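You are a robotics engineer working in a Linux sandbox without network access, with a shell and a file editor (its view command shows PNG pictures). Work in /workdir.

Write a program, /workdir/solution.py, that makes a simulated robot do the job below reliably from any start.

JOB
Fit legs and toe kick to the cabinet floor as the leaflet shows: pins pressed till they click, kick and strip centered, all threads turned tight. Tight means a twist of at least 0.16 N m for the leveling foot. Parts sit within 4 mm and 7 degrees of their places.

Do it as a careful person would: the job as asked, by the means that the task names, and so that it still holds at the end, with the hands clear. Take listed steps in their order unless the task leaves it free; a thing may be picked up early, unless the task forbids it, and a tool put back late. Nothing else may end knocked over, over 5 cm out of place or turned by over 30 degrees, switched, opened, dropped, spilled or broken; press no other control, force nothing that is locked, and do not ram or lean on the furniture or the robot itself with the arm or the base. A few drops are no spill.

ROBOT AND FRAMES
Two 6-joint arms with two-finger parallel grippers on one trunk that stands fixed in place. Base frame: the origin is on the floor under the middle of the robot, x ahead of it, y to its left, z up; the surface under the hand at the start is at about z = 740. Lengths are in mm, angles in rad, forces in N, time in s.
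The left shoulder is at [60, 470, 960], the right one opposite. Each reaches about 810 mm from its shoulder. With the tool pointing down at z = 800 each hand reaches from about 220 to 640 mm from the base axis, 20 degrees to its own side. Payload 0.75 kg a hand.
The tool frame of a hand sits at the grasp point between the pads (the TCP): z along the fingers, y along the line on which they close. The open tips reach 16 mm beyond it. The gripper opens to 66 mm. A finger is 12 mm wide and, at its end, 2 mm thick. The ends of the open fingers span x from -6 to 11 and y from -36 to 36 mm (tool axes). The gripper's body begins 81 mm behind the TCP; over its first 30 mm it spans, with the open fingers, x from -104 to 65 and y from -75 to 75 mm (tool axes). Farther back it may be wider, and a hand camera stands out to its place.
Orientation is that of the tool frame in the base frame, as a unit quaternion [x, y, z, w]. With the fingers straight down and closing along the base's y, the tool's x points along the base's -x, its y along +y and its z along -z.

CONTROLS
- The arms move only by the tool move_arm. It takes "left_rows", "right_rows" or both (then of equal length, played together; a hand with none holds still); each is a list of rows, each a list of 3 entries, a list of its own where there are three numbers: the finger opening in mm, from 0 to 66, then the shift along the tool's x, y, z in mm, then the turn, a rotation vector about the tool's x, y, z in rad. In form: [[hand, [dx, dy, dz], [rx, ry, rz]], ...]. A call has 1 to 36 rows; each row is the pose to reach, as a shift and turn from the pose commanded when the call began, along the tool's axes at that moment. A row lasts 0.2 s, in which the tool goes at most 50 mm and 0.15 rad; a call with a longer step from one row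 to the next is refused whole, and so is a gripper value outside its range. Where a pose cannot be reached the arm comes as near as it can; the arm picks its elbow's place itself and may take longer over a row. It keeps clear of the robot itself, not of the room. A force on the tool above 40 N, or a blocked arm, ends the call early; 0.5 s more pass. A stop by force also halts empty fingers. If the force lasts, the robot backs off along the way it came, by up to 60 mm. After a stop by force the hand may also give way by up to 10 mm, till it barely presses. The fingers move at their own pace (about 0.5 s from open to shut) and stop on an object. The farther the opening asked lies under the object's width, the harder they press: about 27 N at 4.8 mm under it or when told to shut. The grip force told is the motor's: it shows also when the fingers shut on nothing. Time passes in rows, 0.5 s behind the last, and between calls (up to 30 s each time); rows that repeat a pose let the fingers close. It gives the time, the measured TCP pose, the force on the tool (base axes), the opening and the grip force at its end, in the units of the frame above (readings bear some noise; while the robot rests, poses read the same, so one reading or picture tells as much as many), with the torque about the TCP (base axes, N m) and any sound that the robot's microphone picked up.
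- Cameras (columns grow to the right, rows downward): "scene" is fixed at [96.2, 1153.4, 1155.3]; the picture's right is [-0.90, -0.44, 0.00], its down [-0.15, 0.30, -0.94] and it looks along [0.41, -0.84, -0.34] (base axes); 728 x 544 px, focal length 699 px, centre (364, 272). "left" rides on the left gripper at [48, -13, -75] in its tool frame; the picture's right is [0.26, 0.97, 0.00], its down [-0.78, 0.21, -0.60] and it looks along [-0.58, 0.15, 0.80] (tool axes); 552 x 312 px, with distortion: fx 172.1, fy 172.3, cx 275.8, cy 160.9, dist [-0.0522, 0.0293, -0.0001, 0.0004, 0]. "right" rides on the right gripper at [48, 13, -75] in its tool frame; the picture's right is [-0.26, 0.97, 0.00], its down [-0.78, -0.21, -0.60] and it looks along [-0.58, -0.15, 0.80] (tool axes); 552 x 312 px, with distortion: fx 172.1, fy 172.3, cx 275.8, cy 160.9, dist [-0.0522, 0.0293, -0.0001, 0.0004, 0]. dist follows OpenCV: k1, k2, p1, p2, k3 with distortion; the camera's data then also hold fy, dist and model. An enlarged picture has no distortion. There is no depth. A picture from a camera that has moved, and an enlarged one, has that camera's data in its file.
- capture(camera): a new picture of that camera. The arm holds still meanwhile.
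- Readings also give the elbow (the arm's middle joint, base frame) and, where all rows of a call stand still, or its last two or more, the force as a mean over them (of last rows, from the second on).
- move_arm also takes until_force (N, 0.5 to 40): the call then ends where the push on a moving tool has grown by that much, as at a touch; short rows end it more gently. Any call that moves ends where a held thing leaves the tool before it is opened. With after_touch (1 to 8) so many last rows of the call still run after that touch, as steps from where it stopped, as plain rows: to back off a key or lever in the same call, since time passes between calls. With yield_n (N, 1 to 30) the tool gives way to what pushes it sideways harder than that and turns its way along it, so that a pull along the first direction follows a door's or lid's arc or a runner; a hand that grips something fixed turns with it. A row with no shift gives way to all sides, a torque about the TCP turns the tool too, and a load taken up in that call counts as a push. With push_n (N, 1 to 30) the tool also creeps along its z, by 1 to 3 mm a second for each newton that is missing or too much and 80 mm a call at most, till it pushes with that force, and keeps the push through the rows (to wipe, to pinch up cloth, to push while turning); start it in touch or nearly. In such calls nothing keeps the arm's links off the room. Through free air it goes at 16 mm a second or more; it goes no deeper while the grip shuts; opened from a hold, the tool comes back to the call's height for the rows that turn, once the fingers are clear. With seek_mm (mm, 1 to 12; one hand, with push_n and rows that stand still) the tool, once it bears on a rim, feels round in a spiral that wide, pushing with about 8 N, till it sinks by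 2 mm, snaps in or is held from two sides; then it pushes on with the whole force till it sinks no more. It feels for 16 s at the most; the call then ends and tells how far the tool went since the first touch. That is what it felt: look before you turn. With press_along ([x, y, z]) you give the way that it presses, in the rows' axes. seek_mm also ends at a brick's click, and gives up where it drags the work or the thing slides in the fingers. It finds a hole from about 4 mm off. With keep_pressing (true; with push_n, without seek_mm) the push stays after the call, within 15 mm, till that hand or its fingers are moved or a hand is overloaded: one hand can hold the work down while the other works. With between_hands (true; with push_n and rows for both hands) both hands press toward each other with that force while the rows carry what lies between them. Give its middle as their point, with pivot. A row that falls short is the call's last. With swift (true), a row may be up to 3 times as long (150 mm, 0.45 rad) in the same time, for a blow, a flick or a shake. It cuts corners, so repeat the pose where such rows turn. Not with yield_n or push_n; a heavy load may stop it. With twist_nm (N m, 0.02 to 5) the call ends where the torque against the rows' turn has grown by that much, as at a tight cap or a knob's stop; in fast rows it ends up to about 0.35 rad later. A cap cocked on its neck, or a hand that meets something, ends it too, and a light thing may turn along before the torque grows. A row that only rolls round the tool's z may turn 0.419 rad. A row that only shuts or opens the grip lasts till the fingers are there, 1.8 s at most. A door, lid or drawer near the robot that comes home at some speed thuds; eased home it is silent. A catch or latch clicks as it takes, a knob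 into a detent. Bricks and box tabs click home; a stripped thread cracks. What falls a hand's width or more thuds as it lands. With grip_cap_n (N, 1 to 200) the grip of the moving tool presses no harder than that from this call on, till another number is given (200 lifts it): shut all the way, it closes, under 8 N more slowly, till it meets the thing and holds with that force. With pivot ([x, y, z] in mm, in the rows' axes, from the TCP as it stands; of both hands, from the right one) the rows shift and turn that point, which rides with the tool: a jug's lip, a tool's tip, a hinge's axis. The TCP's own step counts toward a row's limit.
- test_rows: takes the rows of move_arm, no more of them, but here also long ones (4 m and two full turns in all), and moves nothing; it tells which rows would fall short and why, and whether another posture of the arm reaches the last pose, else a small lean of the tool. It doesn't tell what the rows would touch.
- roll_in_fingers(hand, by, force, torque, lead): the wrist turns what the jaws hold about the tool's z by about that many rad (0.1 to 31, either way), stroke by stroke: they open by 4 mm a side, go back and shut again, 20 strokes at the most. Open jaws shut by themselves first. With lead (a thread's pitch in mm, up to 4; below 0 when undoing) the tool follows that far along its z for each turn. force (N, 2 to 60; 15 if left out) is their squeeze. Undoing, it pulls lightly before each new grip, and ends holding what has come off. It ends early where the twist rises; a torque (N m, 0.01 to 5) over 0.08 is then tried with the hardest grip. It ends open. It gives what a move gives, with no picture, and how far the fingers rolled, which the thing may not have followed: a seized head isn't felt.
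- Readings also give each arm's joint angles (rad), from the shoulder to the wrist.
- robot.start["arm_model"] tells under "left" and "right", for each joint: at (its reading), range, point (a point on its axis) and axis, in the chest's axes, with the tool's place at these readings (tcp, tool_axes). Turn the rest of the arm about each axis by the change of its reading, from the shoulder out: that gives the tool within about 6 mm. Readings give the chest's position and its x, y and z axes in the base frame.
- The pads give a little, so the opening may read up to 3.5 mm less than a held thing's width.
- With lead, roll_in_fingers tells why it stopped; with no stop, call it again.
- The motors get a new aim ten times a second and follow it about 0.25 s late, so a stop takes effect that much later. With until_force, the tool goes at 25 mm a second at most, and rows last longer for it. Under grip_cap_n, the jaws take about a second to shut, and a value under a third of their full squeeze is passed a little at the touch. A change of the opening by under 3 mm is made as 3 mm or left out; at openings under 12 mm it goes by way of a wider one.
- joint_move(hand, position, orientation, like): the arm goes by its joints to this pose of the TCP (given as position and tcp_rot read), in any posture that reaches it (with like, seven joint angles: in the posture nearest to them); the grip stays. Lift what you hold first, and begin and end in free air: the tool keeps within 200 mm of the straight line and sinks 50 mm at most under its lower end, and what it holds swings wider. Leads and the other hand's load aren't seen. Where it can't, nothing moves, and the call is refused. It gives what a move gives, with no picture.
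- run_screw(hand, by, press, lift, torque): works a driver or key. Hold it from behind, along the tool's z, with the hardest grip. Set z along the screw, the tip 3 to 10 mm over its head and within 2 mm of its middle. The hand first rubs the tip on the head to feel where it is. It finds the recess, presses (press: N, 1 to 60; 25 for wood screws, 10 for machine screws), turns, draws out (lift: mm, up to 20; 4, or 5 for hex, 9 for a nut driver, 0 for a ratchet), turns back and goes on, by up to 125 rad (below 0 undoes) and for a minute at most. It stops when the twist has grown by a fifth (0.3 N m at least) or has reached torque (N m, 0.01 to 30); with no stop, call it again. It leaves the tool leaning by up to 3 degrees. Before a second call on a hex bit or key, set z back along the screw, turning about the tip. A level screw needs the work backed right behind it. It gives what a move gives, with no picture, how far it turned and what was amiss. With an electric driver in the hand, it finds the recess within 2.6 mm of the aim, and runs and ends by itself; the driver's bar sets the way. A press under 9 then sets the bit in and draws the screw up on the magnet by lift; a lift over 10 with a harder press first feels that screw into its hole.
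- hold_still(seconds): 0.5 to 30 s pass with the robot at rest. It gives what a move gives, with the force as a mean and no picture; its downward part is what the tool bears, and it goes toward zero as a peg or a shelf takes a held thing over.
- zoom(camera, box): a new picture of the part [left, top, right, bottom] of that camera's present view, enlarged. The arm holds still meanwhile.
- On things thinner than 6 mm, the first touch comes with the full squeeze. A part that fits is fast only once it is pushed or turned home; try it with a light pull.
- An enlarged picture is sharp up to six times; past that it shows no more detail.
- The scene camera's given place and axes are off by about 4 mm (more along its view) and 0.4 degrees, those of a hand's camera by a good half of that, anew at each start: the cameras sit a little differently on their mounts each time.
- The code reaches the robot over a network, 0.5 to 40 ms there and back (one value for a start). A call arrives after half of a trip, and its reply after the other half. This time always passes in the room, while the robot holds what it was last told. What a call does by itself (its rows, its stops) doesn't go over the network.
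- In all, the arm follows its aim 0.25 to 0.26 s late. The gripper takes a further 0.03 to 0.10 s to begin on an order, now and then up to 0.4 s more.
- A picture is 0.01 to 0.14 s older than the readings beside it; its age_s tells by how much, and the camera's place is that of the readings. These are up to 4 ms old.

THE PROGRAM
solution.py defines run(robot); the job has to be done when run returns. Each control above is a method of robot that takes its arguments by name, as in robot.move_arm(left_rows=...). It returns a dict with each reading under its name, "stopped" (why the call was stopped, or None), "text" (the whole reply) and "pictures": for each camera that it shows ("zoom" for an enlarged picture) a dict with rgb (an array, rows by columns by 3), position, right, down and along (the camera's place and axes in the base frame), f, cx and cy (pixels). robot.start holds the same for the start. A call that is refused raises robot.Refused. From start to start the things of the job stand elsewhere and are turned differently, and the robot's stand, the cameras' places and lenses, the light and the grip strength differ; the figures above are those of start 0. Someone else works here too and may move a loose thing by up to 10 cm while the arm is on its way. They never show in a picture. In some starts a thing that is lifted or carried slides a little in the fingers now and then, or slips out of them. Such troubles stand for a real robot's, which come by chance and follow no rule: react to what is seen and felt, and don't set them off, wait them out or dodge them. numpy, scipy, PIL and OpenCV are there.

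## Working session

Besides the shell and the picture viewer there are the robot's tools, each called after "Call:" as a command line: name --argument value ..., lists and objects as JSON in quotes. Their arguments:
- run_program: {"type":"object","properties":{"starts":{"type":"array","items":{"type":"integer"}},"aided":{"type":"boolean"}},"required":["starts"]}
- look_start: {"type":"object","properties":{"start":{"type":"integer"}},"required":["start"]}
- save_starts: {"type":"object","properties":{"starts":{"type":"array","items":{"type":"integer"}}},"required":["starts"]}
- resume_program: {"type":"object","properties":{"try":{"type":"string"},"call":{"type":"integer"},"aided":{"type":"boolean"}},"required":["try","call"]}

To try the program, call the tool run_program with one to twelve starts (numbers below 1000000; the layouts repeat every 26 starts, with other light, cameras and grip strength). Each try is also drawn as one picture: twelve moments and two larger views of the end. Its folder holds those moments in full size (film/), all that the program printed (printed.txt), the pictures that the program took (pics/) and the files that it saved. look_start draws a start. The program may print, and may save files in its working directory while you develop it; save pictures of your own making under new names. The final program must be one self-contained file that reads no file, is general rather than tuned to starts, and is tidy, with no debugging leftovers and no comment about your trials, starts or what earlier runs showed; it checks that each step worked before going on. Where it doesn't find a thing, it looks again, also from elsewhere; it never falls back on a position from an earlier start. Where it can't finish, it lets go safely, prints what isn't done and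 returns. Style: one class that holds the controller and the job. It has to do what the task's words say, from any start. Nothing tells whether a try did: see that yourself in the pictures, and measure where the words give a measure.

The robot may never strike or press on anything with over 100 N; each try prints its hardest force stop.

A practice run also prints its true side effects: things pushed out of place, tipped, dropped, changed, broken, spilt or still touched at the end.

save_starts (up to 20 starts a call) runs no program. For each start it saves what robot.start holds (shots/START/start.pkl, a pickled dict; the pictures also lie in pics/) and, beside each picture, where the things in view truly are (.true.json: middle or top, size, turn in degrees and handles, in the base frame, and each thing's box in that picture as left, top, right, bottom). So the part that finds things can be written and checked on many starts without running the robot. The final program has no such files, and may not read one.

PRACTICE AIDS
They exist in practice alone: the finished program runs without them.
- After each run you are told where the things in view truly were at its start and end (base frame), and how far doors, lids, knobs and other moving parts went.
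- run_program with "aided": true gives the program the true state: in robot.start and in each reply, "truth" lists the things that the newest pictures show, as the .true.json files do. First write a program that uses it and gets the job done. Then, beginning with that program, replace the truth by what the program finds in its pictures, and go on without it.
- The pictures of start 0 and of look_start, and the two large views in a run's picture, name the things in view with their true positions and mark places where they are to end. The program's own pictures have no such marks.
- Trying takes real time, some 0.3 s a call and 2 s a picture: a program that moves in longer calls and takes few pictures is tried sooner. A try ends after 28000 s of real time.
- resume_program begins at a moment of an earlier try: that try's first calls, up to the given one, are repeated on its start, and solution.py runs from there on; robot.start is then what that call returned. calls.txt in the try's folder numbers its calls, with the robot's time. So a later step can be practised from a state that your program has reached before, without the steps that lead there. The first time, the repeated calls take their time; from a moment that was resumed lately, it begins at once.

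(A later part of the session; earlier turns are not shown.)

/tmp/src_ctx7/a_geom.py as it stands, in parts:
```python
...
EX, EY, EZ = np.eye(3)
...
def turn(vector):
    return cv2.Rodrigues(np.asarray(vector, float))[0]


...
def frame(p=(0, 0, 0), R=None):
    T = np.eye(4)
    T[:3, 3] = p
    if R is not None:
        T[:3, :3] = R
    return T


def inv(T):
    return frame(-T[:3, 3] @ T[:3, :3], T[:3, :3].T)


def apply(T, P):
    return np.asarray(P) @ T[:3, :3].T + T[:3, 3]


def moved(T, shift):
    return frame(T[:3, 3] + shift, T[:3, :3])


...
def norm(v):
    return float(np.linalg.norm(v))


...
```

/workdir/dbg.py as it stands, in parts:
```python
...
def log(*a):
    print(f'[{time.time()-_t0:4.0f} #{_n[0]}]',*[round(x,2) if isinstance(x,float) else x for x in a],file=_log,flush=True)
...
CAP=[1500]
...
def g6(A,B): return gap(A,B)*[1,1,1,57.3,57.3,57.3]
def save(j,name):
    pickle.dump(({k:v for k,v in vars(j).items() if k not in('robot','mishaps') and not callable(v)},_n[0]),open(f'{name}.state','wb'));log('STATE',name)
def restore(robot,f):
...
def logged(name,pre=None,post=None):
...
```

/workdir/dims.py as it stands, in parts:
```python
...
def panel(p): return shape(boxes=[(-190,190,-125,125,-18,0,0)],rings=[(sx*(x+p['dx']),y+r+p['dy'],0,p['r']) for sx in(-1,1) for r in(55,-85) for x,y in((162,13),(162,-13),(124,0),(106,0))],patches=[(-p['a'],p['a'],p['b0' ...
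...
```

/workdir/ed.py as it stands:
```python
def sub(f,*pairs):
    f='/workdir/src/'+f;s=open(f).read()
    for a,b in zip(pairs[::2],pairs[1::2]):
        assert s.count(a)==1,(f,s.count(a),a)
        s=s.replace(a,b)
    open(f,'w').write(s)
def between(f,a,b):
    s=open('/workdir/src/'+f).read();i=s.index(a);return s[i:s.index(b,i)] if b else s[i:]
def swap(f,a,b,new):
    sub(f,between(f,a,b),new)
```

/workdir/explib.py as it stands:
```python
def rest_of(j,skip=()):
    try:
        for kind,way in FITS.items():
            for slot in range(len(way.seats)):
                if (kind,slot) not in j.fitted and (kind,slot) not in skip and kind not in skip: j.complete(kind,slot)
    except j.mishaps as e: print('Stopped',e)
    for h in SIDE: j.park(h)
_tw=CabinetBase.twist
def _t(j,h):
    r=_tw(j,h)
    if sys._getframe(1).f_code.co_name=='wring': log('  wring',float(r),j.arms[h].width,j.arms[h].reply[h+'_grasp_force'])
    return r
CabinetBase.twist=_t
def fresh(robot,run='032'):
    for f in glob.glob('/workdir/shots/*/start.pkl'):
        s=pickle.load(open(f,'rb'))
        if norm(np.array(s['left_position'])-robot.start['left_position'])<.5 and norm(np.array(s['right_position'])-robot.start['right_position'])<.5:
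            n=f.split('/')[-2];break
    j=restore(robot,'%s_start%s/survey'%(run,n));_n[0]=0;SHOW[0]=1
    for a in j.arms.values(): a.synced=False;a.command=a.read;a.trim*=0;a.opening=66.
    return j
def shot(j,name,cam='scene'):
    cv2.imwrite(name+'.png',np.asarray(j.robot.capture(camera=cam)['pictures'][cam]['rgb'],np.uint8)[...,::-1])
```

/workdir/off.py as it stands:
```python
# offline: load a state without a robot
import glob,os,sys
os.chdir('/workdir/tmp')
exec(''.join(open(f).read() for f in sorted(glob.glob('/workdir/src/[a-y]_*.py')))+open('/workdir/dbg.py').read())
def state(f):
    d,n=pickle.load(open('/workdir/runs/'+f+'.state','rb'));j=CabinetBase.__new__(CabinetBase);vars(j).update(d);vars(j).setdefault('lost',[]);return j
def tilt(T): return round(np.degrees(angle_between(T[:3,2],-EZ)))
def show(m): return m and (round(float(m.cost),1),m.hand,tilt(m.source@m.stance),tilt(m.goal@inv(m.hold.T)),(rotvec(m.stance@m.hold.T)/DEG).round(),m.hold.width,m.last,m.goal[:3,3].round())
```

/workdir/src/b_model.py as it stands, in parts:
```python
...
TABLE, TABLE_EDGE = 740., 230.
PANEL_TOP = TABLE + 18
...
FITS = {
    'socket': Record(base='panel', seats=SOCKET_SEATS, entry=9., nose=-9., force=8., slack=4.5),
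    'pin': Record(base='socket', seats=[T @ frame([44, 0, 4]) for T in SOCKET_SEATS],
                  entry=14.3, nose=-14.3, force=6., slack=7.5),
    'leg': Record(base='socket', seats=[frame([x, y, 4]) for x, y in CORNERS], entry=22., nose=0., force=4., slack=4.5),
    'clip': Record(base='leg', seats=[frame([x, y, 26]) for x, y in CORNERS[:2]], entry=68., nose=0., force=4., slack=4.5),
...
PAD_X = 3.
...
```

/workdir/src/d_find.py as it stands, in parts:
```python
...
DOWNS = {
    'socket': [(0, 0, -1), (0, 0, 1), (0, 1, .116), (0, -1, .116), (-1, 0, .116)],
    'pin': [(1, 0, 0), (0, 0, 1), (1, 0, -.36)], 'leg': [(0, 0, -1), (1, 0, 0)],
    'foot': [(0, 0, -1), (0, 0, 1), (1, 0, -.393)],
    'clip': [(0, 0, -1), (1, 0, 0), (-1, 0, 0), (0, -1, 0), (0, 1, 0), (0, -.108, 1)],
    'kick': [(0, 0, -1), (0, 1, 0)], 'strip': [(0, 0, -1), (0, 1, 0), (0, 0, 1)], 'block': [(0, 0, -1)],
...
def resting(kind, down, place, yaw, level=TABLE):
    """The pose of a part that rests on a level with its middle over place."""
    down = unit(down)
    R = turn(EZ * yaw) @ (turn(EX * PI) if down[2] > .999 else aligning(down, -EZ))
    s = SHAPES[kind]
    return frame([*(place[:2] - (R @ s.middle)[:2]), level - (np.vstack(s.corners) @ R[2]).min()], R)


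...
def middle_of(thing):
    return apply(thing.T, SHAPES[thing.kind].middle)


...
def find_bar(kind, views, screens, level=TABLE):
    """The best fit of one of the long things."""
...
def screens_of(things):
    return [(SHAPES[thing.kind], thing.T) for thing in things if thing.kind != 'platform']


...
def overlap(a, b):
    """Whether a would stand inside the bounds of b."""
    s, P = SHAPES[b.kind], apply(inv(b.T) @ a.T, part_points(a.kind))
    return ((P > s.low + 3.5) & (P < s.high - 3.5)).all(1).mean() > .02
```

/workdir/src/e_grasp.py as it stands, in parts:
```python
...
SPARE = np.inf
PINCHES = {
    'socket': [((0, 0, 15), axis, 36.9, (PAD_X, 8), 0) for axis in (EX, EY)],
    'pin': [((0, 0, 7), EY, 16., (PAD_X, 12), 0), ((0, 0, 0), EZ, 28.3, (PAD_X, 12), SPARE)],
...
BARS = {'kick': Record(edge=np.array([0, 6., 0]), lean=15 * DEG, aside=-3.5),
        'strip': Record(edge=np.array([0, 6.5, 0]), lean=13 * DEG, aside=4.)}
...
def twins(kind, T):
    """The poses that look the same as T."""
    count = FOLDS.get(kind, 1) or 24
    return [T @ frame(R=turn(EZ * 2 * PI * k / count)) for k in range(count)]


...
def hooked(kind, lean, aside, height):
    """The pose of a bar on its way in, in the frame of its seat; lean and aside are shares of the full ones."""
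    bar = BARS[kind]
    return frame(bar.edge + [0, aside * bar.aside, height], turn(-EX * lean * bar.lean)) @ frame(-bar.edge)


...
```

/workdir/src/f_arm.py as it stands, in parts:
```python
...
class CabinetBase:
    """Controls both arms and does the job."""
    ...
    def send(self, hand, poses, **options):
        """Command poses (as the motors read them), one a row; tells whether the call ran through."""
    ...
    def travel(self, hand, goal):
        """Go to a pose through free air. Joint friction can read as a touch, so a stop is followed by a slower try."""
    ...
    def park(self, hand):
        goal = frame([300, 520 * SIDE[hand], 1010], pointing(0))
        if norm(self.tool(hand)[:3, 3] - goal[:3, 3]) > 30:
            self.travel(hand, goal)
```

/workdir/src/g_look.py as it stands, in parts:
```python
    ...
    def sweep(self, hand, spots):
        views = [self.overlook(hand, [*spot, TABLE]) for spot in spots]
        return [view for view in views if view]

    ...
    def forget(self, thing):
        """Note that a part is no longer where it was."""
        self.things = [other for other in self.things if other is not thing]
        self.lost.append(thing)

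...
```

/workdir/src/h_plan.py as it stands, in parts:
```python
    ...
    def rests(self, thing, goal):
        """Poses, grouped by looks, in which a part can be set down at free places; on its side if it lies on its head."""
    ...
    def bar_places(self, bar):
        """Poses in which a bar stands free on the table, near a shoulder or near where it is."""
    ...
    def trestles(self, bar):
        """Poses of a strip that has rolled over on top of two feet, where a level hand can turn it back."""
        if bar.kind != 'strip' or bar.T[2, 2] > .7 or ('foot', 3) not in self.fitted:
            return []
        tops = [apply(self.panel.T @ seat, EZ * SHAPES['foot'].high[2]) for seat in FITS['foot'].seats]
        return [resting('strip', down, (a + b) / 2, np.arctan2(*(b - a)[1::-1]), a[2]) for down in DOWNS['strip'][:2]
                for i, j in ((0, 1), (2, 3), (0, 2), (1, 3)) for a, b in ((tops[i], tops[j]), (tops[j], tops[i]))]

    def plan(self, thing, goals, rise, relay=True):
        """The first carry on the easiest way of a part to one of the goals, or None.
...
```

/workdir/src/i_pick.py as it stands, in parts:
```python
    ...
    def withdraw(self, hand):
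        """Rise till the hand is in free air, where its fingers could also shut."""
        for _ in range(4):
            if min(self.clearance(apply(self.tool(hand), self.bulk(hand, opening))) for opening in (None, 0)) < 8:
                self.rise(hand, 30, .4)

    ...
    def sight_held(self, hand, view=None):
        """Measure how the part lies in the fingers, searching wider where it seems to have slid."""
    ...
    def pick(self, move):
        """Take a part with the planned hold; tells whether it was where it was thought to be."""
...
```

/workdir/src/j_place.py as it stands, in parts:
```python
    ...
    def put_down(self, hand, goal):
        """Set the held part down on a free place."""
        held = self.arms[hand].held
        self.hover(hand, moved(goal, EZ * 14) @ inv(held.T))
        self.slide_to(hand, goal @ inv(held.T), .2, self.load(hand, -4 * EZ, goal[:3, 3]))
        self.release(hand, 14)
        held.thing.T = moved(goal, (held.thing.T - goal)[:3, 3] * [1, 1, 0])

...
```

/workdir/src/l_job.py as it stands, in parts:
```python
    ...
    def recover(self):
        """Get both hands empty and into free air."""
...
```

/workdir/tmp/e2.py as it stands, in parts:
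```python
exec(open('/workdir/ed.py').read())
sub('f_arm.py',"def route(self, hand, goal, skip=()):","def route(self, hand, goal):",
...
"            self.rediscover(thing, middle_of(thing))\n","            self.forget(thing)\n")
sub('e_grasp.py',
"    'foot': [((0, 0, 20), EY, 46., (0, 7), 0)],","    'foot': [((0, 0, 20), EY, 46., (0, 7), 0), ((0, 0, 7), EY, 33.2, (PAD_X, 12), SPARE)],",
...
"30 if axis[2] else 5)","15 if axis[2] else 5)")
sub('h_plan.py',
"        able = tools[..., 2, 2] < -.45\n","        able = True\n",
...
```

```bash
cd /workdir && python3 - <<'E'
exec(open('/workdir/ed.py').read())
sub('h_plan.py',"""        return [resting('strip', down, (a + b) / 2, np.arctan2(*(b - a)[1::-1]), a[2]) for down in DOWNS['strip'][:2]
""","""        downs = DOWNS['strip'][:1 + int(bar.T[2, 2] < -.7)]
        return [resting('strip', down, (a + b) / 2, np.arctan2(*(b - a)[1::-1]), a[2]) for down in downs
""")
E
cat > t16.py <<'E'
exec(open('/workdir/off.py').read())
import time
def chain_(j,t,goals,rise):
    out=[];T0=t.T
    for k in range(5):
        m=j.plan(t,goals,rise,False)
        if not m or m.cost>(11 if t.kind=='pin' else 3): m=j.plan(t,goals,rise)
        if not m: out.append(None);break
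        out.append('%.0f%s:%d/%d'%(m.cost,m.hand[0],tilt(m.source@m.stance),tilt(m.goal@inv(m.hold.T))))
        if m.last: break
        t.T=m.goal
    else: out.append('LOOP')
    t.T=T0;return out
if __name__=='__main__':
  j=state('035_start15/leg0');t0=time.time()
  for kind in ('foot','clip','socket','leg','pin'):
    t=Record(kind=kind,T=None,fitted=False);j.things.append(t)
    for down in DOWNS[kind][1:]:
        res=[]
        for p,lv in (((400,430),TABLE),((570,250),TABLE),((370,180),PANEL_TOP),((370,110),PANEL_TOP)):
            for yaw in (0,2.2):
                t.T=resting(kind,down,np.array(p),yaw,lv)
                if any(overlap(t,o) for o in j.things if o is not t and o.kind!='panel'): continue
                r=chain_(j,t,twins(kind,j.panel.T@FITS[kind].seats[1]),FITS[kind].entry+30);res.append(' '.join(map(str,r)))
        print(kind,down,round(time.time()-t0),' | '.join(res),flush=True)
    j.things.pop()
E
timeout 560 python3 t16.py
```

```text
foot (0, 0, 1) 16 22l:60/51 3l:44/25 | 22l:60/51 3l:44/25 | 19l:50/61 3l:44/25 | 19l:50/61 3l:44/25 | 19l:50/61 3l:44/25 | 20l:50/61 3l:44/25
foot (1, 0, -0.393) 17 None | 4l:34/35 | 3l:44/25 | 6l:19/50 | 3l:39/30 | 5l:19/50
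clip (1, 0, 0) 20 18l:55/35 0l:0/0 | 15l:55/35 0l:0/0 | 11l:55/35 0l:0/0 | 22l:56/35 0l:0/0 | 13l:55/35 0l:0/0 | None
clip (-1, 0, 0) 23 29l:57/35 0l:0/0 | None | 11l:55/35 0l:0/0 | 17r:55/35 0l:0/0 | 16l:55/35 0l:0/0 | 13r:55/35 0l:0/0
clip (0, -1, 0) 29 15l:45/45 0l:0/0 | 9l:50/40 0l:0/0 | 9l:40/50 0l:0/0 | 9l:40/50 0l:0/0 | 9r:50/40 0l:0/0 | 9l:40/50 0l:0/0
clip (0, 1, 0) 30 6l:45/45 | 7l:45/45 | 6l:45/45 | 6l:50/40 | 7l:45/45 | 6l:55/35
clip (0, -0.108, 1) 66 17l:46/50 6l:50/40 | None | 16l:36/60 6l:50/40 | 16l:46/50 6l:50/40 | 16l:36/60 6l:50/40 | 17l:39/45 9r:40/50 0l:0/0
socket (0, 0, 1) 68 None | None | None | None | None | None | None
socket (0, 1, 0.116) 74 11l:52/45 0l:0/0 | 16l:38/60 0l:0/0 | None | 11l:47/50 0l:0/0 | 10l:42/55 0l:0/0 | 10l:42/55 0l:0/0
socket (0, -1, 0.116) 80 17l:37/60 0l:0/0 | 14l:43/55 0l:0/0 | None | 10l:42/55 0l:0/0 | 10l:42/55 0l:0/0 | 13l:37/60 0l:0/0 | 11l:47/50 0l:0/0
socket (-1, 0, 0.116) 86 21l:43/55 0l:0/0 | None | 10l:57/40 | 14l:47/50 0l:0/0 | 12l:37/60 0l:0/0 | 13r:47/50 0l:0/0
leg (1, 0, 0) 90 None | 9l:40/50 | None | 8l:45/45 | 15l:40/50 | 16l:50/40
pin (0, 0, 1) 114 19l:40/50 8l:50/40 | 19l:40/50 8l:50/40 | 19l:45/45 8l:50/40 | 19l:45/45 8l:50/40 | 19l:40/50 8l:50/40 | 19l:40/50 8l:50/40
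pin (1, 0, -0.36) 119 12l:5/15 8l:50/40 | 5l:40/30 | 5l:40/30 | 9l:30/40 | 5l:40/30 | 10l:30/40
```

```bash
cd /workdir && python3 - <<'E'
exec(open('/workdir/ed.py').read())
sub('e_grasp.py',"    'socket': [((0, 0, 15), axis, 36.9, (PAD_X, 8), 0) for axis in (EX, EY)],",
"    'socket': [*(((0, 0, 15), axis, 36.9, (PAD_X, 8), 0) for axis in (EX, EY)), ((8, 0, 2), EY, 42., (PAD_X, 11), SPARE)],")
s=open('/workdir/explib.py').read()
s=s.replace("j=restore(robot,'%s_start%s/survey'%(run,n))","j=restore(robot,'%s_start%s/survey'%('032' if int(n)<13 else '035',n));j.n=int(n);j.busy=None")
s+='''
def keep_views(views,name):
    pickle.dump([{k:(v.raw if k=='rgb' else x) for k,x in vars(v).items() if k not in('raw','token')} for v in views],open(name+'.views','wb'))
_sw=CabinetBase.sweep
def _sweep(j,hand,spots):
    v=_sw(j,hand,spots)
    if sys._getframe(1).f_code.co_name!='survey': keep_views(v,'sweep%04d'%_n[0]);save(j,'sweep%04d'%_n[0])
    return v
CabinetBase.sweep=_sweep
logged('make_room',lambda j,t:log('MAKE ROOM',t.kind))
'''
open('/workdir/explib.py','w').write(s)
E
cat > exp.py <<'E'
def carry(j,thing,goals):
    m=j.plan(thing,goals,100,False)
    if not m: log('NOPLAN',thing.kind);return
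    if not j.pick(m): return
    h=m.hand;a=j.arms[h];T0=a.held.T
    j.travel(h,moved(m.goal,EZ*90)@inv(a.held.T))
    j.sight_held(h);log('CARRIED',thing.kind,m.hold.point,(apply(inv(a.held.T),a.held.hold.pinch)-a.held.hold.point),g6(a.held.T,T0))
    j.put_down(h,m.goal);j.withdraw(h)
def run(robot):
    j=fresh(robot);CAP[0]=330
    get=lambda k:[t for t in j.things if t.kind==k]
    for r in range(4):
        for kind in ('kick','strip','leg'):
            try:
                if not get(kind): continue
                t=get(kind)[0]
                if kind=='leg': goals=[T for g in j.rests(t,j.panel.T) for T in g if norm(T[:3,3]-t.T[:3,3])>60]
                elif r%2==0: goals=twins(kind,j.panel.T@(frame([0,45,0]) if kind=='kick' else frame([0,-70,0])))
                else: goals=[w for T in j.bar_places(t) for w in twins(kind,T)] or twins(kind,t.T)
                carry(j,t,goals)
            except j.mishaps as e:
                log('FAILED',kind,repr(e));shot(j,'fail%d'%_n[0])
                try: j.recover()
                except j.mishaps as e: log('FAILED2',repr(e))
            while j.lost:
                t=j.lost.pop(0);p=middle_of(t);h='left' if p[1]>0 else 'right';j.arms[h].opening=0.
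                v=j.sweep(h,p[:2]+np.array([(55,0),(-55,0),(0,130),(0,-130)]))
                if t.kind in BARS:
                    f=max((find_bar(t.kind,v,screens_of(j.things),l) for l in (TABLE,TABLE+6,PANEL_TOP)),key=lambda f:f.score);log('FOUND',t.kind,float(f.score))
                    if f.score>.65: t.T=f.T;j.things.append(t)
    for t in get('strip'):
        m=j.plan(t,twins('strip',j.panel.T@frame([0,120+j.n%3*25,50],turn(EZ*(j.n%4-1.5)*.08))),40,False)
        if m and j.pick(m):
            h=m.hand;a=j.arms[h];j.travel(h,m.goal@inv(a.held.T));a.opening=30.
            j.send(h,[moved(a.command,[-10*k,0,14*k]) for k in range(1,6)]);a.held=None;j.forget(t);a.opening=0.
            j.sweep(h,m.goal[:2,3]+np.array([(55,0),(-55,0),(0,130),(0,-130)]));shot(j,'dropped')
    j.park('left')
E
./build.sh exp.py && cat > t17.py <<'E'
__name__='x';exec(open('/workdir/t16.py').read())
for st in ['035_start%d'%n for n in (13,14,20,21)]+['032_start%d'%n for n in (1,2,4,7,9,10)]:
    j=state(st+'/survey');out=[];t0=time.time()
    for kind,way in FITS.items():
        for slot,seat in enumerate(way.seats):
            place=seat@hooked(kind,1,1,way.entry) if kind in BARS else seat;rise=35 if kind in BARS else way.entry+30
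            goals=twins(kind,j.panel.T@place);ch=[t for t in j.things if t.kind==kind and not t.fitted]
            ms=[j.plan(t,goals,rise,False) for t in ch]
            if min([m.cost if m else 1e9 for m in ms]+[1e9])>11: ms=[j.plan(t,goals,rise) for t in ch]
            if not any(ms): out.append((kind,slot,'NONE',[middle_of(t).round().tolist() for t in ch]));t=ch[0] if ch else None
            else:
                m=min(filter(None,ms),key=lambda m:m.cost);t=m.thing
                if m.cost>21: out.append((kind,slot,round(m.cost)))
            if t: t.T=j.panel.T@seat;t.fitted=True;j.fitted[kind,slot]=t
    print(st,round(time.time()-t0),out,flush=True)
E
nohup python3 t17.py > tmp/t17.out 2>&1 &
```

```text
(no output)
```

Call:
run_program --starts '[5,6,10,3,13,15,19,22]'

```text
start 5: the program ran to its end; ended at 295 s after 217 calls; force stops 0; side effects: none; picture: runs/037_start5/film.png
truly, at the start (base frame, mm): cabinet floor panel middle [391.0, 88.0, 749.0], turned -92.0 degrees; leg socket middle [602.0, 614.0, 757.0], turned 65.0 degrees; square leg middle [370.0, -358.0, 791.0], turned 57.0 degrees; leg socket middle [452.0, 371.0, 757.0], turned -5.0 degrees; square leg middle [474.0, -249.0, 791.0], turned -98.0 degrees; leg socket middle [549.0, 385.0, 757.0], turned -83.0 degrees; square leg middle [520.0, -296.0, 791.0], turned -89.0 degrees; leg socket middle [310.0, 584.0, 757.0], turned -157.0 degrees; square leg middle [434.0, -159.0, 791.0], turned 14.0 degrees; toe kick clip middle [658.0, 373.0, 754.0], turned 79.0 degrees; toe kick clip middle [772.0, 413.0, 754.0], turned 88.0 degrees; toe kick middle [635.0, 99.0, 786.0], turned -90.0 degrees; sealing strip middle [550.0, 65.0, 748.0], turned -90.0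 degrees; locking pin middle [371.0, 421.0, 748.0], turned 120.0 degrees; leveling foot middle [317.0, -192.0, 752.0], turned -123.0 degrees; locking pin middle [320.0, 345.0, 748.0], turned -6.0 degrees
truly, at the end (base frame, mm): cabinet floor panel middle [391.0, 88.0, 749.0], turned -92.0 degrees; leg socket middle [602.0, 614.0, 757.0], turned 65.0 degrees; square leg middle [370.0, -358.0, 791.0], turned 57.0 degrees; leg socket middle [452.0, 371.0, 757.0], turned -5.0 degrees; square leg middle [474.0, -249.0, 791.0], turned -98.0 degrees; leg socket middle [549.0, 385.0, 757.0], turned -83.0 degrees; square leg middle [370.0, -32.0, 809.0], turned 179.0 degrees; leg socket middle [310.0, 584.0, 757.0], turned -157.0 degrees; square leg middle [434.0, -159.0, 791.0], turned 14.0 degrees; toe kick clip middle [658.0, 373.0, 754.0], turned 79.0 degrees; toe kick clip middle [772.0, 413.0, 754.0], turned 88.0 degrees; toe kick middle [434.0, 87.0, 798.0], turned -92.0 degrees; sealing strip middle [563.0, 83.0, 748.0], turned 85.0 degrees; locking pin middle [371.0, 421.0, 748.0], turned 120.0 degrees; leveling foot middle [317.0, -192.0, 752.0], turned -123.0 degrees; locking pin middle [320.0, 345.0, 748.0], turned -6.0 degrees

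start 6: the program ran to its end; ended at 282 s after 203 calls; force stops 1, the hardest at 40 N; side effects: none; picture: runs/037_start6/film.png
truly, at the start (base frame, mm): cabinet floor panel middle [413.0, 179.0, 749.0], turned -94.0 degrees; leg socket middle [316.0, 439.0, 757.0], turned -71.0 degrees; square leg middle [409.0, -200.0, 791.0], turned 141.0 degrees; leg socket middle [553.0, 707.0, 757.0], turned -21.0 degrees; square leg middle [293.0, -67.0, 791.0], turned 137.0 degrees; leg socket middle [419.0, 438.0, 757.0], turned -4.0 degrees; square leg middle [647.0, -84.0, 791.0], turned -72.0 degrees; leg socket middle [635.0, 547.0, 757.0], turned -95.0 degrees; square leg middle [593.0, -135.0, 791.0], turned 164.0 degrees; toe kick clip middle [459.0, 689.0, 754.0], turned -151.0 degrees; toe kick clip middle [550.0, 503.0, 754.0], turned 127.0 degrees; toe kick middle [643.0, 192.0, 786.0], turned -89.0 degrees; sealing strip middle [581.0, 256.0, 748.0], turned 89.0 degrees; locking pin middle [549.0, 572.0, 748.0], turned -37.0 degrees; leveling foot middle [682.0, -235.0, 752.0], turned -26.0 degrees; locking pin middle [602.0, 638.0, 748.0], turned -146.0 degrees
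truly, at the end (base frame, mm): cabinet floor panel middle [413.0, 179.0, 749.0], turned -94.0 degrees; leg socket middle [316.0, 439.0, 757.0], turned -71.0 degrees; square leg middle [426.0, 177.0, 809.0], turned -89.0 degrees; leg socket middle [553.0, 707.0, 757.0], turned -21.0 degrees; square leg middle [293.0, -67.0, 791.0], turned 137.0 degrees; leg socket middle [419.0, 438.0, 757.0], turned -4.0 degrees; square leg middle [647.0, -84.0, 791.0], turned -72.0 degrees; leg socket middle [635.0, 547.0, 757.0], turned -95.0 degrees; square leg middle [593.0, -135.0, 791.0], turned 164.0 degrees; toe kick clip middle [459.0, 689.0, 754.0], turned -151.0 degrees; toe kick clip middle [550.0, 503.0, 754.0], turned 127.0 degrees; toe kick middle [481.0, -254.0, 780.0], turned -22.0 degrees; sealing strip middle [535.0, 169.0, 766.0], turned 89.0 degrees; locking pin middle [549.0, 572.0, 748.0], turned -37.0 degrees; leveling foot middle [682.0, -235.0, 752.0], turned -26.0 degrees; locking pin middle [602.0, 638.0, 748.0], turned -146.0 degrees

start 10: the program ran to its end; ended at 285 s after 216 calls; force stops 0; side effects: none; picture: runs/037_start10/film.png
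truly, at the start (base frame, mm): cabinet floor panel middle [397.0, 163.0, 749.0], turned -90.0 degrees; leg socket middle [333.0, 425.0, 757.0], turned 168.0 degrees; square leg middle [510.0, -100.0, 791.0], turned 0.0 degrees; leg socket middle [309.0, 523.0, 757.0], turned 19.0 degrees; square leg middle [476.0, -230.0, 791.0], turned 113.0 degrees; leg socket middle [500.0, 422.0, 757.0], turned 24.0 degrees; square leg middle [377.0, -200.0, 791.0], turned -120.0 degrees; leg socket middle [450.0, 712.0, 757.0], turned 73.0 degrees; square leg middle [323.0, -273.0, 791.0], turned 68.0 degrees; toe kick clip middle [679.0, 446.0, 754.0], turned 156.0 degrees; toe kick clip middle [618.0, 634.0, 754.0], turned -146.0 degrees; toe kick middle [611.0, 174.0, 786.0], turned -97.0 degrees; sealing strip middle [685.0, 197.0, 748.0], turned 88.0 degrees; locking pin middle [435.0, 563.0, 748.0], turned -157.0 degrees; leveling foot middle [308.0, -84.0, 752.0], turned 158.0 degrees; locking pin middle [618.0, 466.0, 748.0], turned -122.0 degrees
truly, at the end (base frame, mm): cabinet floor panel middle [397.0, 163.0, 749.0], turned -90.0 degrees; leg socket middle [333.0, 425.0, 757.0], turned 168.0 degrees; square leg middle [477.0, -99.0, 791.0], turned 0.0 degrees; leg socket middle [309.0, 523.0, 757.0], turned 19.0 degrees; square leg middle [476.0, -230.0, 791.0], turned 113.0 degrees; leg socket middle [500.0, 422.0, 757.0], turned 24.0 degrees; square leg middle [377.0, -200.0, 791.0], turned -120.0 degrees; leg socket middle [450.0, 712.0, 757.0], turned 73.0 degrees; square leg middle [323.0, -273.0, 791.0], turned 68.0 degrees; toe kick clip middle [679.0, 446.0, 754.0], turned 156.0 degrees; toe kick clip middle [618.0, 634.0, 754.0], turned -146.0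 degrees; toe kick middle [441.0, 165.0, 798.0], turned 90.0 degrees; sealing strip middle [544.0, 162.0, 748.0], turned -88.0 degrees; locking pin middle [435.0, 563.0, 748.0], turned -157.0 degrees; leveling foot middle [308.0, -84.0, 752.0], turned 158.0 degrees; locking pin middle [618.0, 466.0, 748.0], turned -122.0 degrees

start 3: the program ran to its end; ended at 236 s after 170 calls; force stops 0; side effects: none; picture: runs/037_start3/film.png
truly, at the start (base frame, mm): cabinet floor panel middle [408.0, 102.0, 749.0], turned -94.0 degrees; leg socket middle [307.0, 358.0, 757.0], turned -12.0 degrees; square leg middle [315.0, -163.0, 791.0], turned -155.0 degrees; leg socket middle [344.0, 426.0, 757.0], turned 1.0 degrees; square leg middle [510.0, -146.0, 791.0], turned 163.0 degrees; leg socket middle [487.0, 373.0, 757.0], turned -37.0 degrees; square leg middle [504.0, -284.0, 791.0], turned -51.0 degrees; leg socket middle [463.0, 632.0, 757.0], turned 22.0 degrees; square leg middle [298.0, -260.0, 791.0], turned -24.0 degrees; toe kick clip middle [679.0, 465.0, 754.0], turned 158.0 degrees; toe kick clip middle [724.0, 341.0, 754.0], turned -5.0 degrees; toe kick middle [660.0, 89.0, 786.0], turned -91.0 degrees; sealing strip middle [607.0, 170.0, 748.0], turned -90.0 degrees; locking pin middle [578.0, 636.0, 748.0], turned -171.0 degrees; leveling foot middle [439.0, -429.0, 752.0], turned -22.0 degrees; locking pin middle [447.0, 478.0, 748.0], turned -154.0 degrees
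truly, at the end (base frame, mm): cabinet floor panel middle [408.0, 102.0, 749.0], turned -94.0 degrees; leg socket middle [307.0, 358.0, 757.0], turned -12.0 degrees; square leg middle [315.0, -163.0, 791.0], turned -155.0 degrees; leg socket middle [344.0, 426.0, 757.0], turned 1.0 degrees; square leg middle [404.0, 98.0, 809.0], turned 90.0 degrees; leg socket middle [487.0, 373.0, 757.0], turned -37.0 degrees; square leg middle [504.0, -284.0, 791.0], turned -51.0 degrees; leg socket middle [463.0, 632.0, 757.0], turned 22.0 degrees; square leg middle [298.0, -260.0, 791.0], turned -24.0 degrees; toe kick clip middle [679.0, 465.0, 754.0], turned 158.0 degrees; toe kick clip middle [724.0, 341.0, 754.0], turned -5.0 degrees; toe kick middle [618.0, 234.0, 754.0], turned -92.0 degrees; sealing strip middle [332.0, 111.0, 766.0], turned 86.0 degrees; locking pin middle [578.0, 636.0, 748.0], turned -171.0 degrees; leveling foot middle [439.0, -429.0, 752.0], turned -22.0 degrees; locking pin middle [447.0, 478.0, 748.0], turned -154.0 degrees

start 13: the program ran to its end; ended at 278 s after 218 calls; force stops 0; side effects: none; picture: runs/037_start13/film.png
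truly, at the start (base frame, mm): cabinet floor panel middle [338.0, 35.0, 749.0], turned -90.0 degrees; leg socket middle [309.0, 310.0, 757.0], turned -41.0 degrees; square leg middle [347.0, -209.0, 791.0], turned -162.0 degrees; leg socket middle [424.0, 559.0, 757.0], turned 33.0 degrees; square leg middle [402.0, -193.0, 791.0], turned -69.0 degrees; leg socket middle [438.0, 283.0, 757.0], turned -1.0 degrees; square leg middle [430.0, -302.0, 791.0], turned -47.0 degrees; leg socket middle [595.0, 343.0, 757.0], turned 84.0 degrees; square leg middle [638.0, -139.0, 791.0], turned -100.0 degrees; toe kick clip middle [655.0, 89.0, 754.0], turned 179.0 degrees; toe kick clip middle [470.0, 393.0, 754.0], turned -176.0 degrees; toe kick middle [590.0, 42.0, 786.0], turned -90.0 degrees; sealing strip middle [503.0, 49.0, 748.0], turned -93.0 degrees; locking pin middle [255.0, 471.0, 748.0], turned 24.0 degrees; leveling foot middle [360.0, -388.0, 752.0], turned 84.0 degrees; locking pin middle [351.0, 589.0, 748.0], turned 67.0 degrees
truly, at the end (base frame, mm): cabinet floor panel middle [338.0, 35.0, 749.0], turned -90.0 degrees; leg socket middle [309.0, 310.0, 757.0], turned -41.0 degrees; square leg middle [399.0, 36.0, 772.0], turned 102.0 degrees; leg socket middle [424.0, 559.0, 757.0], turned 33.0 degrees; square leg middle [402.0, -193.0, 791.0], turned -69.0 degrees; leg socket middle [438.0, 283.0, 757.0], turned -1.0 degrees; square leg middle [430.0, -302.0, 791.0], turned -47.0 degrees; leg socket middle [595.0, 343.0, 757.0], turned 84.0 degrees; square leg middle [309.0, 8.0, 772.0], turned -44.0 degrees; toe kick clip middle [655.0, 89.0, 754.0], turned 179.0 degrees; toe kick clip middle [470.0, 393.0, 754.0], turned -176.0 degrees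; toe kick middle [527.0, 155.0, 780.0], turned -89.0 degrees; sealing strip middle [510.0, 37.0, 748.0], turned -87.0 degrees; locking pin middle [255.0, 471.0, 748.0], turned 24.0 degrees; leveling foot middle [360.0, -388.0, 752.0], turned 84.0 degrees; locking pin middle [351.0, 589.0, 748.0], turned 67.0 degrees

start 15: the program ran to its end; ended at 338 s after 208 calls; force stops 0; side effects: none; picture: runs/037_start15/film.png
truly, at the start (base frame, mm): cabinet floor panel middle [405.0, 209.0, 749.0], turned -93.0 degrees; leg socket middle [363.0, 720.0, 757.0], turned -163.0 degrees; square leg middle [552.0, -210.0, 791.0], turned 79.0 degrees; leg socket middle [604.0, 663.0, 757.0], turned 18.0 degrees; square leg middle [497.0, -45.0, 791.0], turned 100.0 degrees; leg socket middle [309.0, 523.0, 757.0], turned 3.0 degrees; square leg middle [320.0, -83.0, 791.0], turned -139.0 degrees; leg socket middle [602.0, 551.0, 757.0], turned 123.0 degrees; square leg middle [333.0, -332.0, 791.0], turned 135.0 degrees; toe kick clip middle [667.0, 367.0, 754.0], turned -9.0 degrees; toe kick clip middle [583.0, 451.0, 754.0], turned -166.0 degrees; toe kick middle [647.0, 125.0, 786.0], turned -92.0 degrees; sealing strip middle [579.0, 187.0, 748.0], turned -91.0 degrees; locking pin middle [511.0, 515.0, 748.0], turned 122.0 degrees; leveling foot middle [398.0, -114.0, 752.0], turned 5.0 degrees; locking pin middle [444.0, 572.0, 748.0], turned -115.0 degrees
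truly, at the end (base frame, mm): cabinet floor panel middle [405.0, 209.0, 749.0], turned -93.0 degrees; leg socket middle [363.0, 720.0, 757.0], turned -163.0 degrees; square leg middle [552.0, -210.0, 791.0], turned 80.0 degrees; leg socket middle [604.0, 663.0, 757.0], turned 18.0 degrees; square leg middle [273.0, -26.0, 791.0], turned 90.0 degrees; leg socket middle [309.0, 523.0, 757.0], turned 3.0 degrees; square leg middle [320.0, -83.0, 791.0], turned -139.0 degrees; leg socket middle [602.0, 551.0, 757.0], turned 123.0 degrees; square leg middle [333.0, -332.0, 791.0], turned 135.0 degrees; toe kick clip middle [667.0, 367.0, 754.0], turned -9.0 degrees; toe kick clip middle [583.0, 451.0, 754.0], turned -166.0 degrees; toe kick middle [575.0, 151.0, 780.0], turned -90.0 degrees; sealing strip middle [447.0, -276.0, 748.0], turned 0.0 degrees; locking pin middle [511.0, 515.0, 748.0], turned 122.0 degrees; leveling foot middle [398.0, -114.0, 752.0], turned 5.0 degrees; locking pin middle [444.0, 572.0, 748.0], turned -115.0 degrees

start 19: the program crashed; ended at 280 s after 208 calls; force stops 0; side effects: leg seal is still touched; picture: runs/037_start19/film.png
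truly, at the start (base frame, mm): cabinet floor panel middle [397.0, 141.0, 749.0], turned -93.0 degrees; leg socket middle [304.0, 418.0, 757.0], turned -8.0 degrees; square leg middle [442.0, -213.0, 791.0], turned 104.0 degrees; leg socket middle [309.0, 493.0, 757.0], turned 3.0 degrees; square leg middle [404.0, -278.0, 791.0], turned -3.0 degrees; leg socket middle [432.0, 413.0, 757.0], turned 49.0 degrees; square leg middle [585.0, -129.0, 791.0], turned -163.0 degrees; leg socket middle [716.0, 539.0, 757.0], turned 35.0 degrees; square leg middle [520.0, -108.0, 791.0], turned -162.0 degrees; toe kick clip middle [591.0, 466.0, 754.0], turned 107.0 degrees; toe kick clip middle [451.0, 709.0, 754.0], turned -84.0 degrees; toe kick middle [644.0, 112.0, 786.0], turned -90.0 degrees; sealing strip middle [707.0, 193.0, 748.0], turned 92.0 degrees; locking pin middle [464.0, 627.0, 748.0], turned -45.0 degrees; leveling foot middle [579.0, -364.0, 752.0], turned 124.0 degrees; locking pin middle [446.0, 488.0, 748.0], turned -110.0 degrees
truly, at the end (base frame, mm): cabinet floor panel middle [397.0, 141.0, 749.0], turned -93.0 degrees; leg socket middle [304.0, 418.0, 757.0], turned -8.0 degrees; square leg middle [442.0, -213.0, 791.0], turned 104.0 degrees; leg socket middle [309.0, 493.0, 757.0], turned 3.0 degrees; square leg middle [404.0, -278.0, 791.0], turned -3.0 degrees; leg socket middle [432.0, 413.0, 757.0], turned 49.0 degrees; square leg middle [384.0, 20.0, 809.0], turned -91.0 degrees; leg socket middle [716.0, 539.0, 757.0], turned 35.0 degrees; square leg middle [520.0, -108.0, 791.0], turned -162.0 degrees; toe kick clip middle [591.0, 466.0, 754.0], turned 107.0 degrees; toe kick clip middle [451.0, 709.0, 754.0], turned -84.0 degrees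; toe kick middle [567.0, 195.0, 780.0], turned 89.0 degrees; sealing strip middle [322.0, 146.0, 866.0], turned -94.0 degrees; locking pin middle [464.0, 627.0, 748.0], turned -45.0 degrees; leveling foot middle [579.0, -364.0, 752.0], turned 124.0 degrees; locking pin middle [446.0, 488.0, 748.0], turned -110.0 degrees
Traceback (most recent call last):
  File "solution.py", line 2310, in run
    h=m.hand;a=j.arms[h];j.travel(h,m.goal@inv(a.held.T));a.opening=30.
                         ~~~~~~~~^^^^^^^^^^^^^^^^^^^^^^^^
  File "solution.py", line 1080, in travel
    raise Trouble('no free way for the %s hand' % hand)
RuntimeError: no free way for the left hand

start 22: the program ran to its end; ended at 246 s after 180 calls; force stops 0; side effects: none; picture: runs/037_start22/film.png
truly, at the start (base frame, mm): cabinet floor panel middle [420.0, 166.0, 749.0], turned -89.0 degrees; leg socket middle [309.0, 449.0, 757.0], turned -107.0 degrees; square leg middle [551.0, -292.0, 791.0], turned -88.0 degrees; leg socket middle [654.0, 611.0, 757.0], turned 73.0 degrees; square leg middle [582.0, -104.0, 791.0], turned -134.0 degrees; leg socket middle [472.0, 645.0, 757.0], turned 87.0 degrees; square leg middle [663.0, -137.0, 791.0], turned 70.0 degrees; leg socket middle [514.0, 436.0, 757.0], turned -103.0 degrees; square leg middle [503.0, -136.0, 791.0], turned -148.0 degrees; toe kick clip middle [649.0, 345.0, 754.0], turned 6.0 degrees; toe kick clip middle [617.0, 499.0, 754.0], turned -33.0 degrees; toe kick middle [655.0, 104.0, 786.0], turned -88.0 degrees; sealing strip middle [593.0, 151.0, 748.0], turned -91.0 degrees; locking pin middle [310.0, 523.0, 748.0], turned -94.0 degrees; leveling foot middle [312.0, -218.0, 752.0], turned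 -178.0 degrees; locking pin middle [382.0, 617.0, 748.0], turned 24.0 degrees
truly, at the end (base frame, mm): cabinet floor panel middle [420.0, 166.0, 749.0], turned -89.0 degrees; leg socket middle [309.0, 449.0, 757.0], turned -107.0 degrees; square leg middle [551.0, -292.0, 791.0], turned -88.0 degrees; leg socket middle [654.0, 611.0, 757.0], turned 73.0 degrees; square leg middle [582.0, -104.0, 791.0], turned -134.0 degrees; leg socket middle [472.0, 645.0, 757.0], turned 87.0 degrees; square leg middle [351.0, 101.0, 809.0], turned 89.0 degrees; leg socket middle [514.0, 436.0, 757.0], turned -103.0 degrees; square leg middle [503.0, -136.0, 791.0], turned -148.0 degrees; toe kick clip middle [649.0, 345.0, 754.0], turned 6.0 degrees; toe kick clip middle [617.0, 499.0, 754.0], turned -33.0 degrees; toe kick middle [465.0, 167.0, 798.0], turned -89.0 degrees; sealing strip middle [479.0, -248.0, 748.0], turned 23.0 degrees; locking pin middle [310.0, 523.0, 748.0], turned -94.0 degrees; leveling foot middle [312.0, -218.0, 752.0], turned -178.0 degrees; locking pin middle [382.0, 617.0, 748.0], turned 24.0 degrees
```

```bash
cd /workdir/runs; cat ../tmp/t17.out | cut -c1-250; for d in 037_*; do echo "== $d"; grep -E "CARRIED|FAILED|FOUND|NOPLAN|TEXT|TROUBLE" $d/log.txt | sed -E 's/^\[ *[0-9]+ //; s/CARRIED (\w+) \([-0-9, ]*, ([0-9]+)\) (\[[^]]*\]).*/\1\2 \3/' | cut -c1-130 | tr -s ' ' | tr '\n' ';' | cut -c1-1100; echo; done
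```

```text
035_start13 24 [('clip', 1, 'NONE', [[656.0, 84.0, 754.0]])]
035_start14 25 [('kick', 0, 22)]
035_start20 12 []
035_start21 25 []
032_start1 33 []
032_start2 35 []
032_start4 27 []
032_start7 23 []
032_start9 24 []
032_start10 26 []
== 037_start10
#14] kick45 [-0.3 0.1 -0. ];#31] strip9 [0.8 0.6 2.4];#47] leg72 [-0.3 0.1 -1.1];#62] TROUBLE RuntimeError('the kick has slid in the fingers') sight_held:1596 < pick:1621;#62] FAILED kick RuntimeError('the kick has slid in the fingers');#79] strip9 [-0.8 0.1 -1.6];#95] leg72 [ 0.4 0.4 -2.4];#111] kick45 [-0.7 -0.1 -1.9];#126] strip9 [-0.1 0.1 -0.5];#143] leg72 [-1. 0.2 -0.1];#159] kick45 [-0.7 -0. -0.6];#174] strip9 [ 1. 0.1 -0.4];#190] leg72 [-1.6 0.1 1.2];

== 037_start13
#14] kick45 [-1.5 -0.1 0.1];#29] strip9 [ 0.6 -0.3 -1.3];#45] leg72 [-0.1 0.5 -1.3];#61] kick45 [0.7 0. 1.1];#76] strip9 [-0.9 -0.3 -0.7];#106] kick45 [-0.8 0.1 0.1];#123] strip9 [ 1.4 -0.3 -0. ];#141] leg72 [ 0.4 0. -0.6];#158] kick45 [-0.9 -0.2 -1.2];#175] strip9 [-0.1 -0.3 -0.9];#192] leg72 [-0.5 0.3 -0.1];

== 037_start15
#15] kick45 [-0.4 0.3 3.5];#32] strip9 [-1.9 -0. -3.1];#48] leg72 [ 0.3 -0.3 -2. ];#65] kick45 [-0.3 0.1 -0.9];#82] strip9 [-1.1 0.8 4.9];#98] leg72 [-1.7 0.1 -0.1];#117] kick45 [-1.2 0.1 1.8];#135] strip9 [-0.1 -0.1 -0.2];#151] leg72 [-1.4 0. -2.1];#168] kick45 [ 1.1 0.1 -1.1];#185] strip9 [0.4 0.9 4.6];#201] leg72 [ 0.3 -0.2 -3.7];

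== 037_start19
#12] kick45 [-0.4 0.1 -0.6];#30] strip9 [-1.4 -0.8 5.3];#46] leg72 [-0.3 0.5 -3.1];#62] kick45 [-0.1 -0.2 -0.2];#79] strip9 [ 1.5 -0.2 1.1];#95] leg72 [-1.3 0.8 -1.6];#113] kick45 [-0.2 -0. -0.9];#128] strip9 [ 0.4 -0.1 2.2];#145] leg72 [0.1 0.2 0.1];#162] kick45 [-0.6 -0. 0.2];#178] strip9 [-0.6 0.1 2.1];#193] leg72 [-0. -0.3 -0.6];

== 037_start22
#14] kick45 [ 1. 0. -1.];#32] strip9 [ 0.3 -0.4 -0.4];#48] leg72 [0.3 1. 1.7];#64] kick45 [-0.2 -0.1 -1.1];#79] strip9 [-0.1 -0.3 1.2];#95] leg72 [-0. 0.8 -1.5];#111] kick45 [-0.7 -0.2 -2.7];#126] strip9 [ 0. -0.4 0.2];#142] leg72 [-0.9 0.5 -3.4];#148] NOPLAN kick;#157] strip9 [ 0.3 0.1 -0.5];#173] leg72 [ 0. -0.2 0.7];

== 037_start3
#13] kick45 [-1.2 -0.2 0. ];#32] strip9 [-0.2 -0.3 0.7];#48] leg72 [-1.2 -0.1 -0.6];#65] FAILED kick RuntimeError('the kick has slid in the fingers');#82] strip9 [ 0.6 -0.3 -1. ];#99] leg72 [-1.8 0.5 -2.1];#117] FOUND kick 0.12;#125] TEXT move_arm stopped in row 3 (left hand): the held thing left the tool; the commanded pose is now the measured one;#125] FAILED strip RuntimeError('the left hand was stopped on its way');#135] FOUND strip 0.0;#146] leg72 [-0. 0.6 -0.9];#163] leg72 [-1.1 -0.2 -1.2];

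== 037_start5
#14] kick45 [-0.7 -0.1 -0.8];#32] strip9 [ 0.2 0.2 -0.5];#49] leg72 [ 1. 0. -3.8];#65] kick45 [-0.1 0. -0.7];#80] strip9 [-0.2 -0.1 -0.7];#96] leg72 [-2.4 0.4 -5.2];#113] kick45 [-0.3 0.1 -1.1];#128] strip9 [-1. 0. -0.5];#143] leg72 [-0.6 -0.3 -2.9];#158] kick45 [ 0.5 -0.3 -0.6];#175] strip9 [-0.6 0. -0.1];#191] leg72 [-0.5 -0.3 -1. ];

== 037_start6
#14] kick45 [-0.6 0. -1.8];#29] strip9 [-0.6 -0.1 3.2];#47] leg72 [-1.8 0.2 -2.4];#61] TEXT move_arm stopped in row 8 (right hand): the force on the tool passed its limit at 40 N (the readings are from after the ;#64] kick63 [ 1.4 -0.2 -0.7];#80] strip9 [-0.5 -0.3 -0.1];#96] leg72 [-0.2 0.3 -3.9];#102] NOPLAN kick;#112] strip9 [ 0.2 -0.3 1. ];#130] leg72 [ 1.7 0.1 -1.4];#147] kick45 [-1.3 0.1 -2.7];#163] strip9 [-0.2 -0.2 -0.1];#178] leg72 [ 0.2 0.2 -0.3];
```

```bash
cd /workdir/runs && awk '/#5[3-9]\]|#6[0-6]\]/' 037_start10/log.txt | cut -c1-160 | grep -v settle; echo; awk '/#5[5-9]\]|#6[0-6]\]|#10[0-9]\]|#11[0-7]\]/' 037_start3/log.txt | cut -c1-160| grep -v settle; echo; grep -E "PICK leg|fit leg|CARRIED leg" 037_start13/log.txt | cut -c1-150; ls 037_start3/*.png 037_start13/*.png
```

```text
[ 254 #53] PICK kick [440. 165. 798.] left cost 0.0 last True tilt 0 0 swing [0. 0. 0.] w 12.0 to [440. 165. 758.]
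[ 271 #57]   fit kick 0.82 155 [ 0.4 -0.2  0.2  0.1 -0.2 -0.3] sd [ 2 35 13  6  2  1]
[ 286 #61]   fit kick 0.49 52 [ 1.6 -0.9  0.   0.7  2.  -0.1] sd [23  3 13  4 14  4]
[ 287 #62] TROUBLE RuntimeError('the kick has slid in the fingers') sight_held:1596 < pick:1621
[ 287 #62] FAILED kick RuntimeError('the kick has slid in the fingers')
[ 289 #63] RECOVER [('left', 11.5, True), ('right', 42.3, False)]
[ 292 #64] ASIDE kick

[ 266 #58]   fit kick 0.84 212 [-0.   0.5  0.1  0.1 -0.1  0.2] sd [ 3 48 13  6  2  1]
[ 282 #62]   fit kick 0.92 52 [ 0.1  0.1 -1.3  0.   0.1 -0.2] sd [22  3 10  3 11  4]
[ 291 #64]   fit kick 0.46 54 [ 1.5  2.2  1.1 -2.1  2.   0.3] sd [23  3 13  4 15  5]
[ 292 #65] FAILED kick RuntimeError('the kick has slid in the fingers')
[ 293 #66] RECOVER [('left', 11.5, True), ('right', 42.3, False)]
[ 293 #66] ASIDE kick
[ 432 #105] PICK kick [591. 251. 780.] left cost 0.04 last True tilt 0 0 swing [0. 0. 0.] w 12.0 to [450. 101. 758.]
[ 449 #109]   fit kick 0.36 163 [-8.7 -1.   0.3 -0.1 -0.1 -1.3] sd [10 37 13  6  7  1]
[ 470 #117] STATE sweep0117
[ 472 #117] FOUND kick 0.12
[ 472 #117] PICK strip [333. 113. 766.] left cost 0.12 last True tilt 0 0 swing [0. 0. 0.] w 19.2 to [335. 109. 758.]

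[ 138 #35] PICK leg [ 639. -145.  791.] right cost 4.04 last True tilt 35 35 swing [ 0. -0.  0.] w 28.0 to [325. -50. 758.]
[ 158 #39]   fit leg 0.68 155 [ 0.3  0.8 -0.6  0.2 -0.1  1.2] sd [5 3 2 2 4 4]
[ 171 #43]   fit leg 0.74 180 [-0.4 -0.2 -1.1 -0.1  0.6 -0. ] sd [1 2 2 3 4 4]
[ 186 #45]   fit leg 0.64 129 [ 0.3  0.1 -0.2 -0.   0.6  0.4] sd [2 2 2 5 6 5]
[ 186 #45] CARRIED leg (0, 0, 72) [-0.1  0.5 -1.3] [ 0.3  0.1 -0.2 -0.   0.6  0.4]
[ 318 #82] PICK leg [325. -51. 809.] right cost 0.0 last True tilt 0 0 swing [0. 0. 0.] w 28.0 to [375.   0. 758.]
[ 339 #86]   fit leg 0.46 118 [ 0.7  0.4 -1.   0.3 -0.  -0.3] sd [3 6 7 4 2 5]
[ 466 #129] PICK leg [ 346. -212.  791.] right cost 0.0 last True tilt 0 0 swing [0. 0. 0.] w 28.0 to [ 275. -225.  740.]
[ 483 #133]   fit leg 0.45 144 [ 0.1  0.1 -2.1 -0.1  0.1 -0.5] sd [2 4 5 3 2 4]
[ 494 #138]   fit leg 0.52 121 [-0.5  0.2 -0.5 -0.3  0.1 -0.3] sd [1 3 3 2 1 5]
[ 502 #141]   fit leg 0.66 120 [-0.1  0.1 -0.4  0.1 -0.3 -0.2] sd [1 3 3 2 1 5]
[ 502 #141] CARRIED leg (0, 0, 72) [ 0.4  0.  -0.6] [-0.1  0.1 -0.4  0.1 -0.3 -0.2]
[ 643 #181] PICK leg [ 275. -227.  791.] right cost 0.0 last True tilt 0 0 swing [0. 0. 0.] w 28.0 to [325.   0. 758.]
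[ 661 #185]   fit leg 0.45 119 [-0.   0.6 -0.5 -0.   0.1  1.1] sd [2 6 7 3 2 5]
[ 677 #190]   fit leg 0.62 121 [-0.5  1.   0.6 -1.  -0.   0.3] sd [1 3 3 2 1 5]
[ 690 #192]   fit leg 0.65 120 [-0.1 -0.   0.3 -0.1  0.2  0. ] sd [1 3 3 2 2 5]
[ 690 #192] CARRIED leg (0, 0, 72) [-0.5  0.3 -0.1] [-0.1 -0.   0.3 -0.1  0.2  0. ]
037_start13/dropped.png
037_start13/film.png
037_start3/fail125.png
037_start3/fail65.png
037_start3/film.png
```

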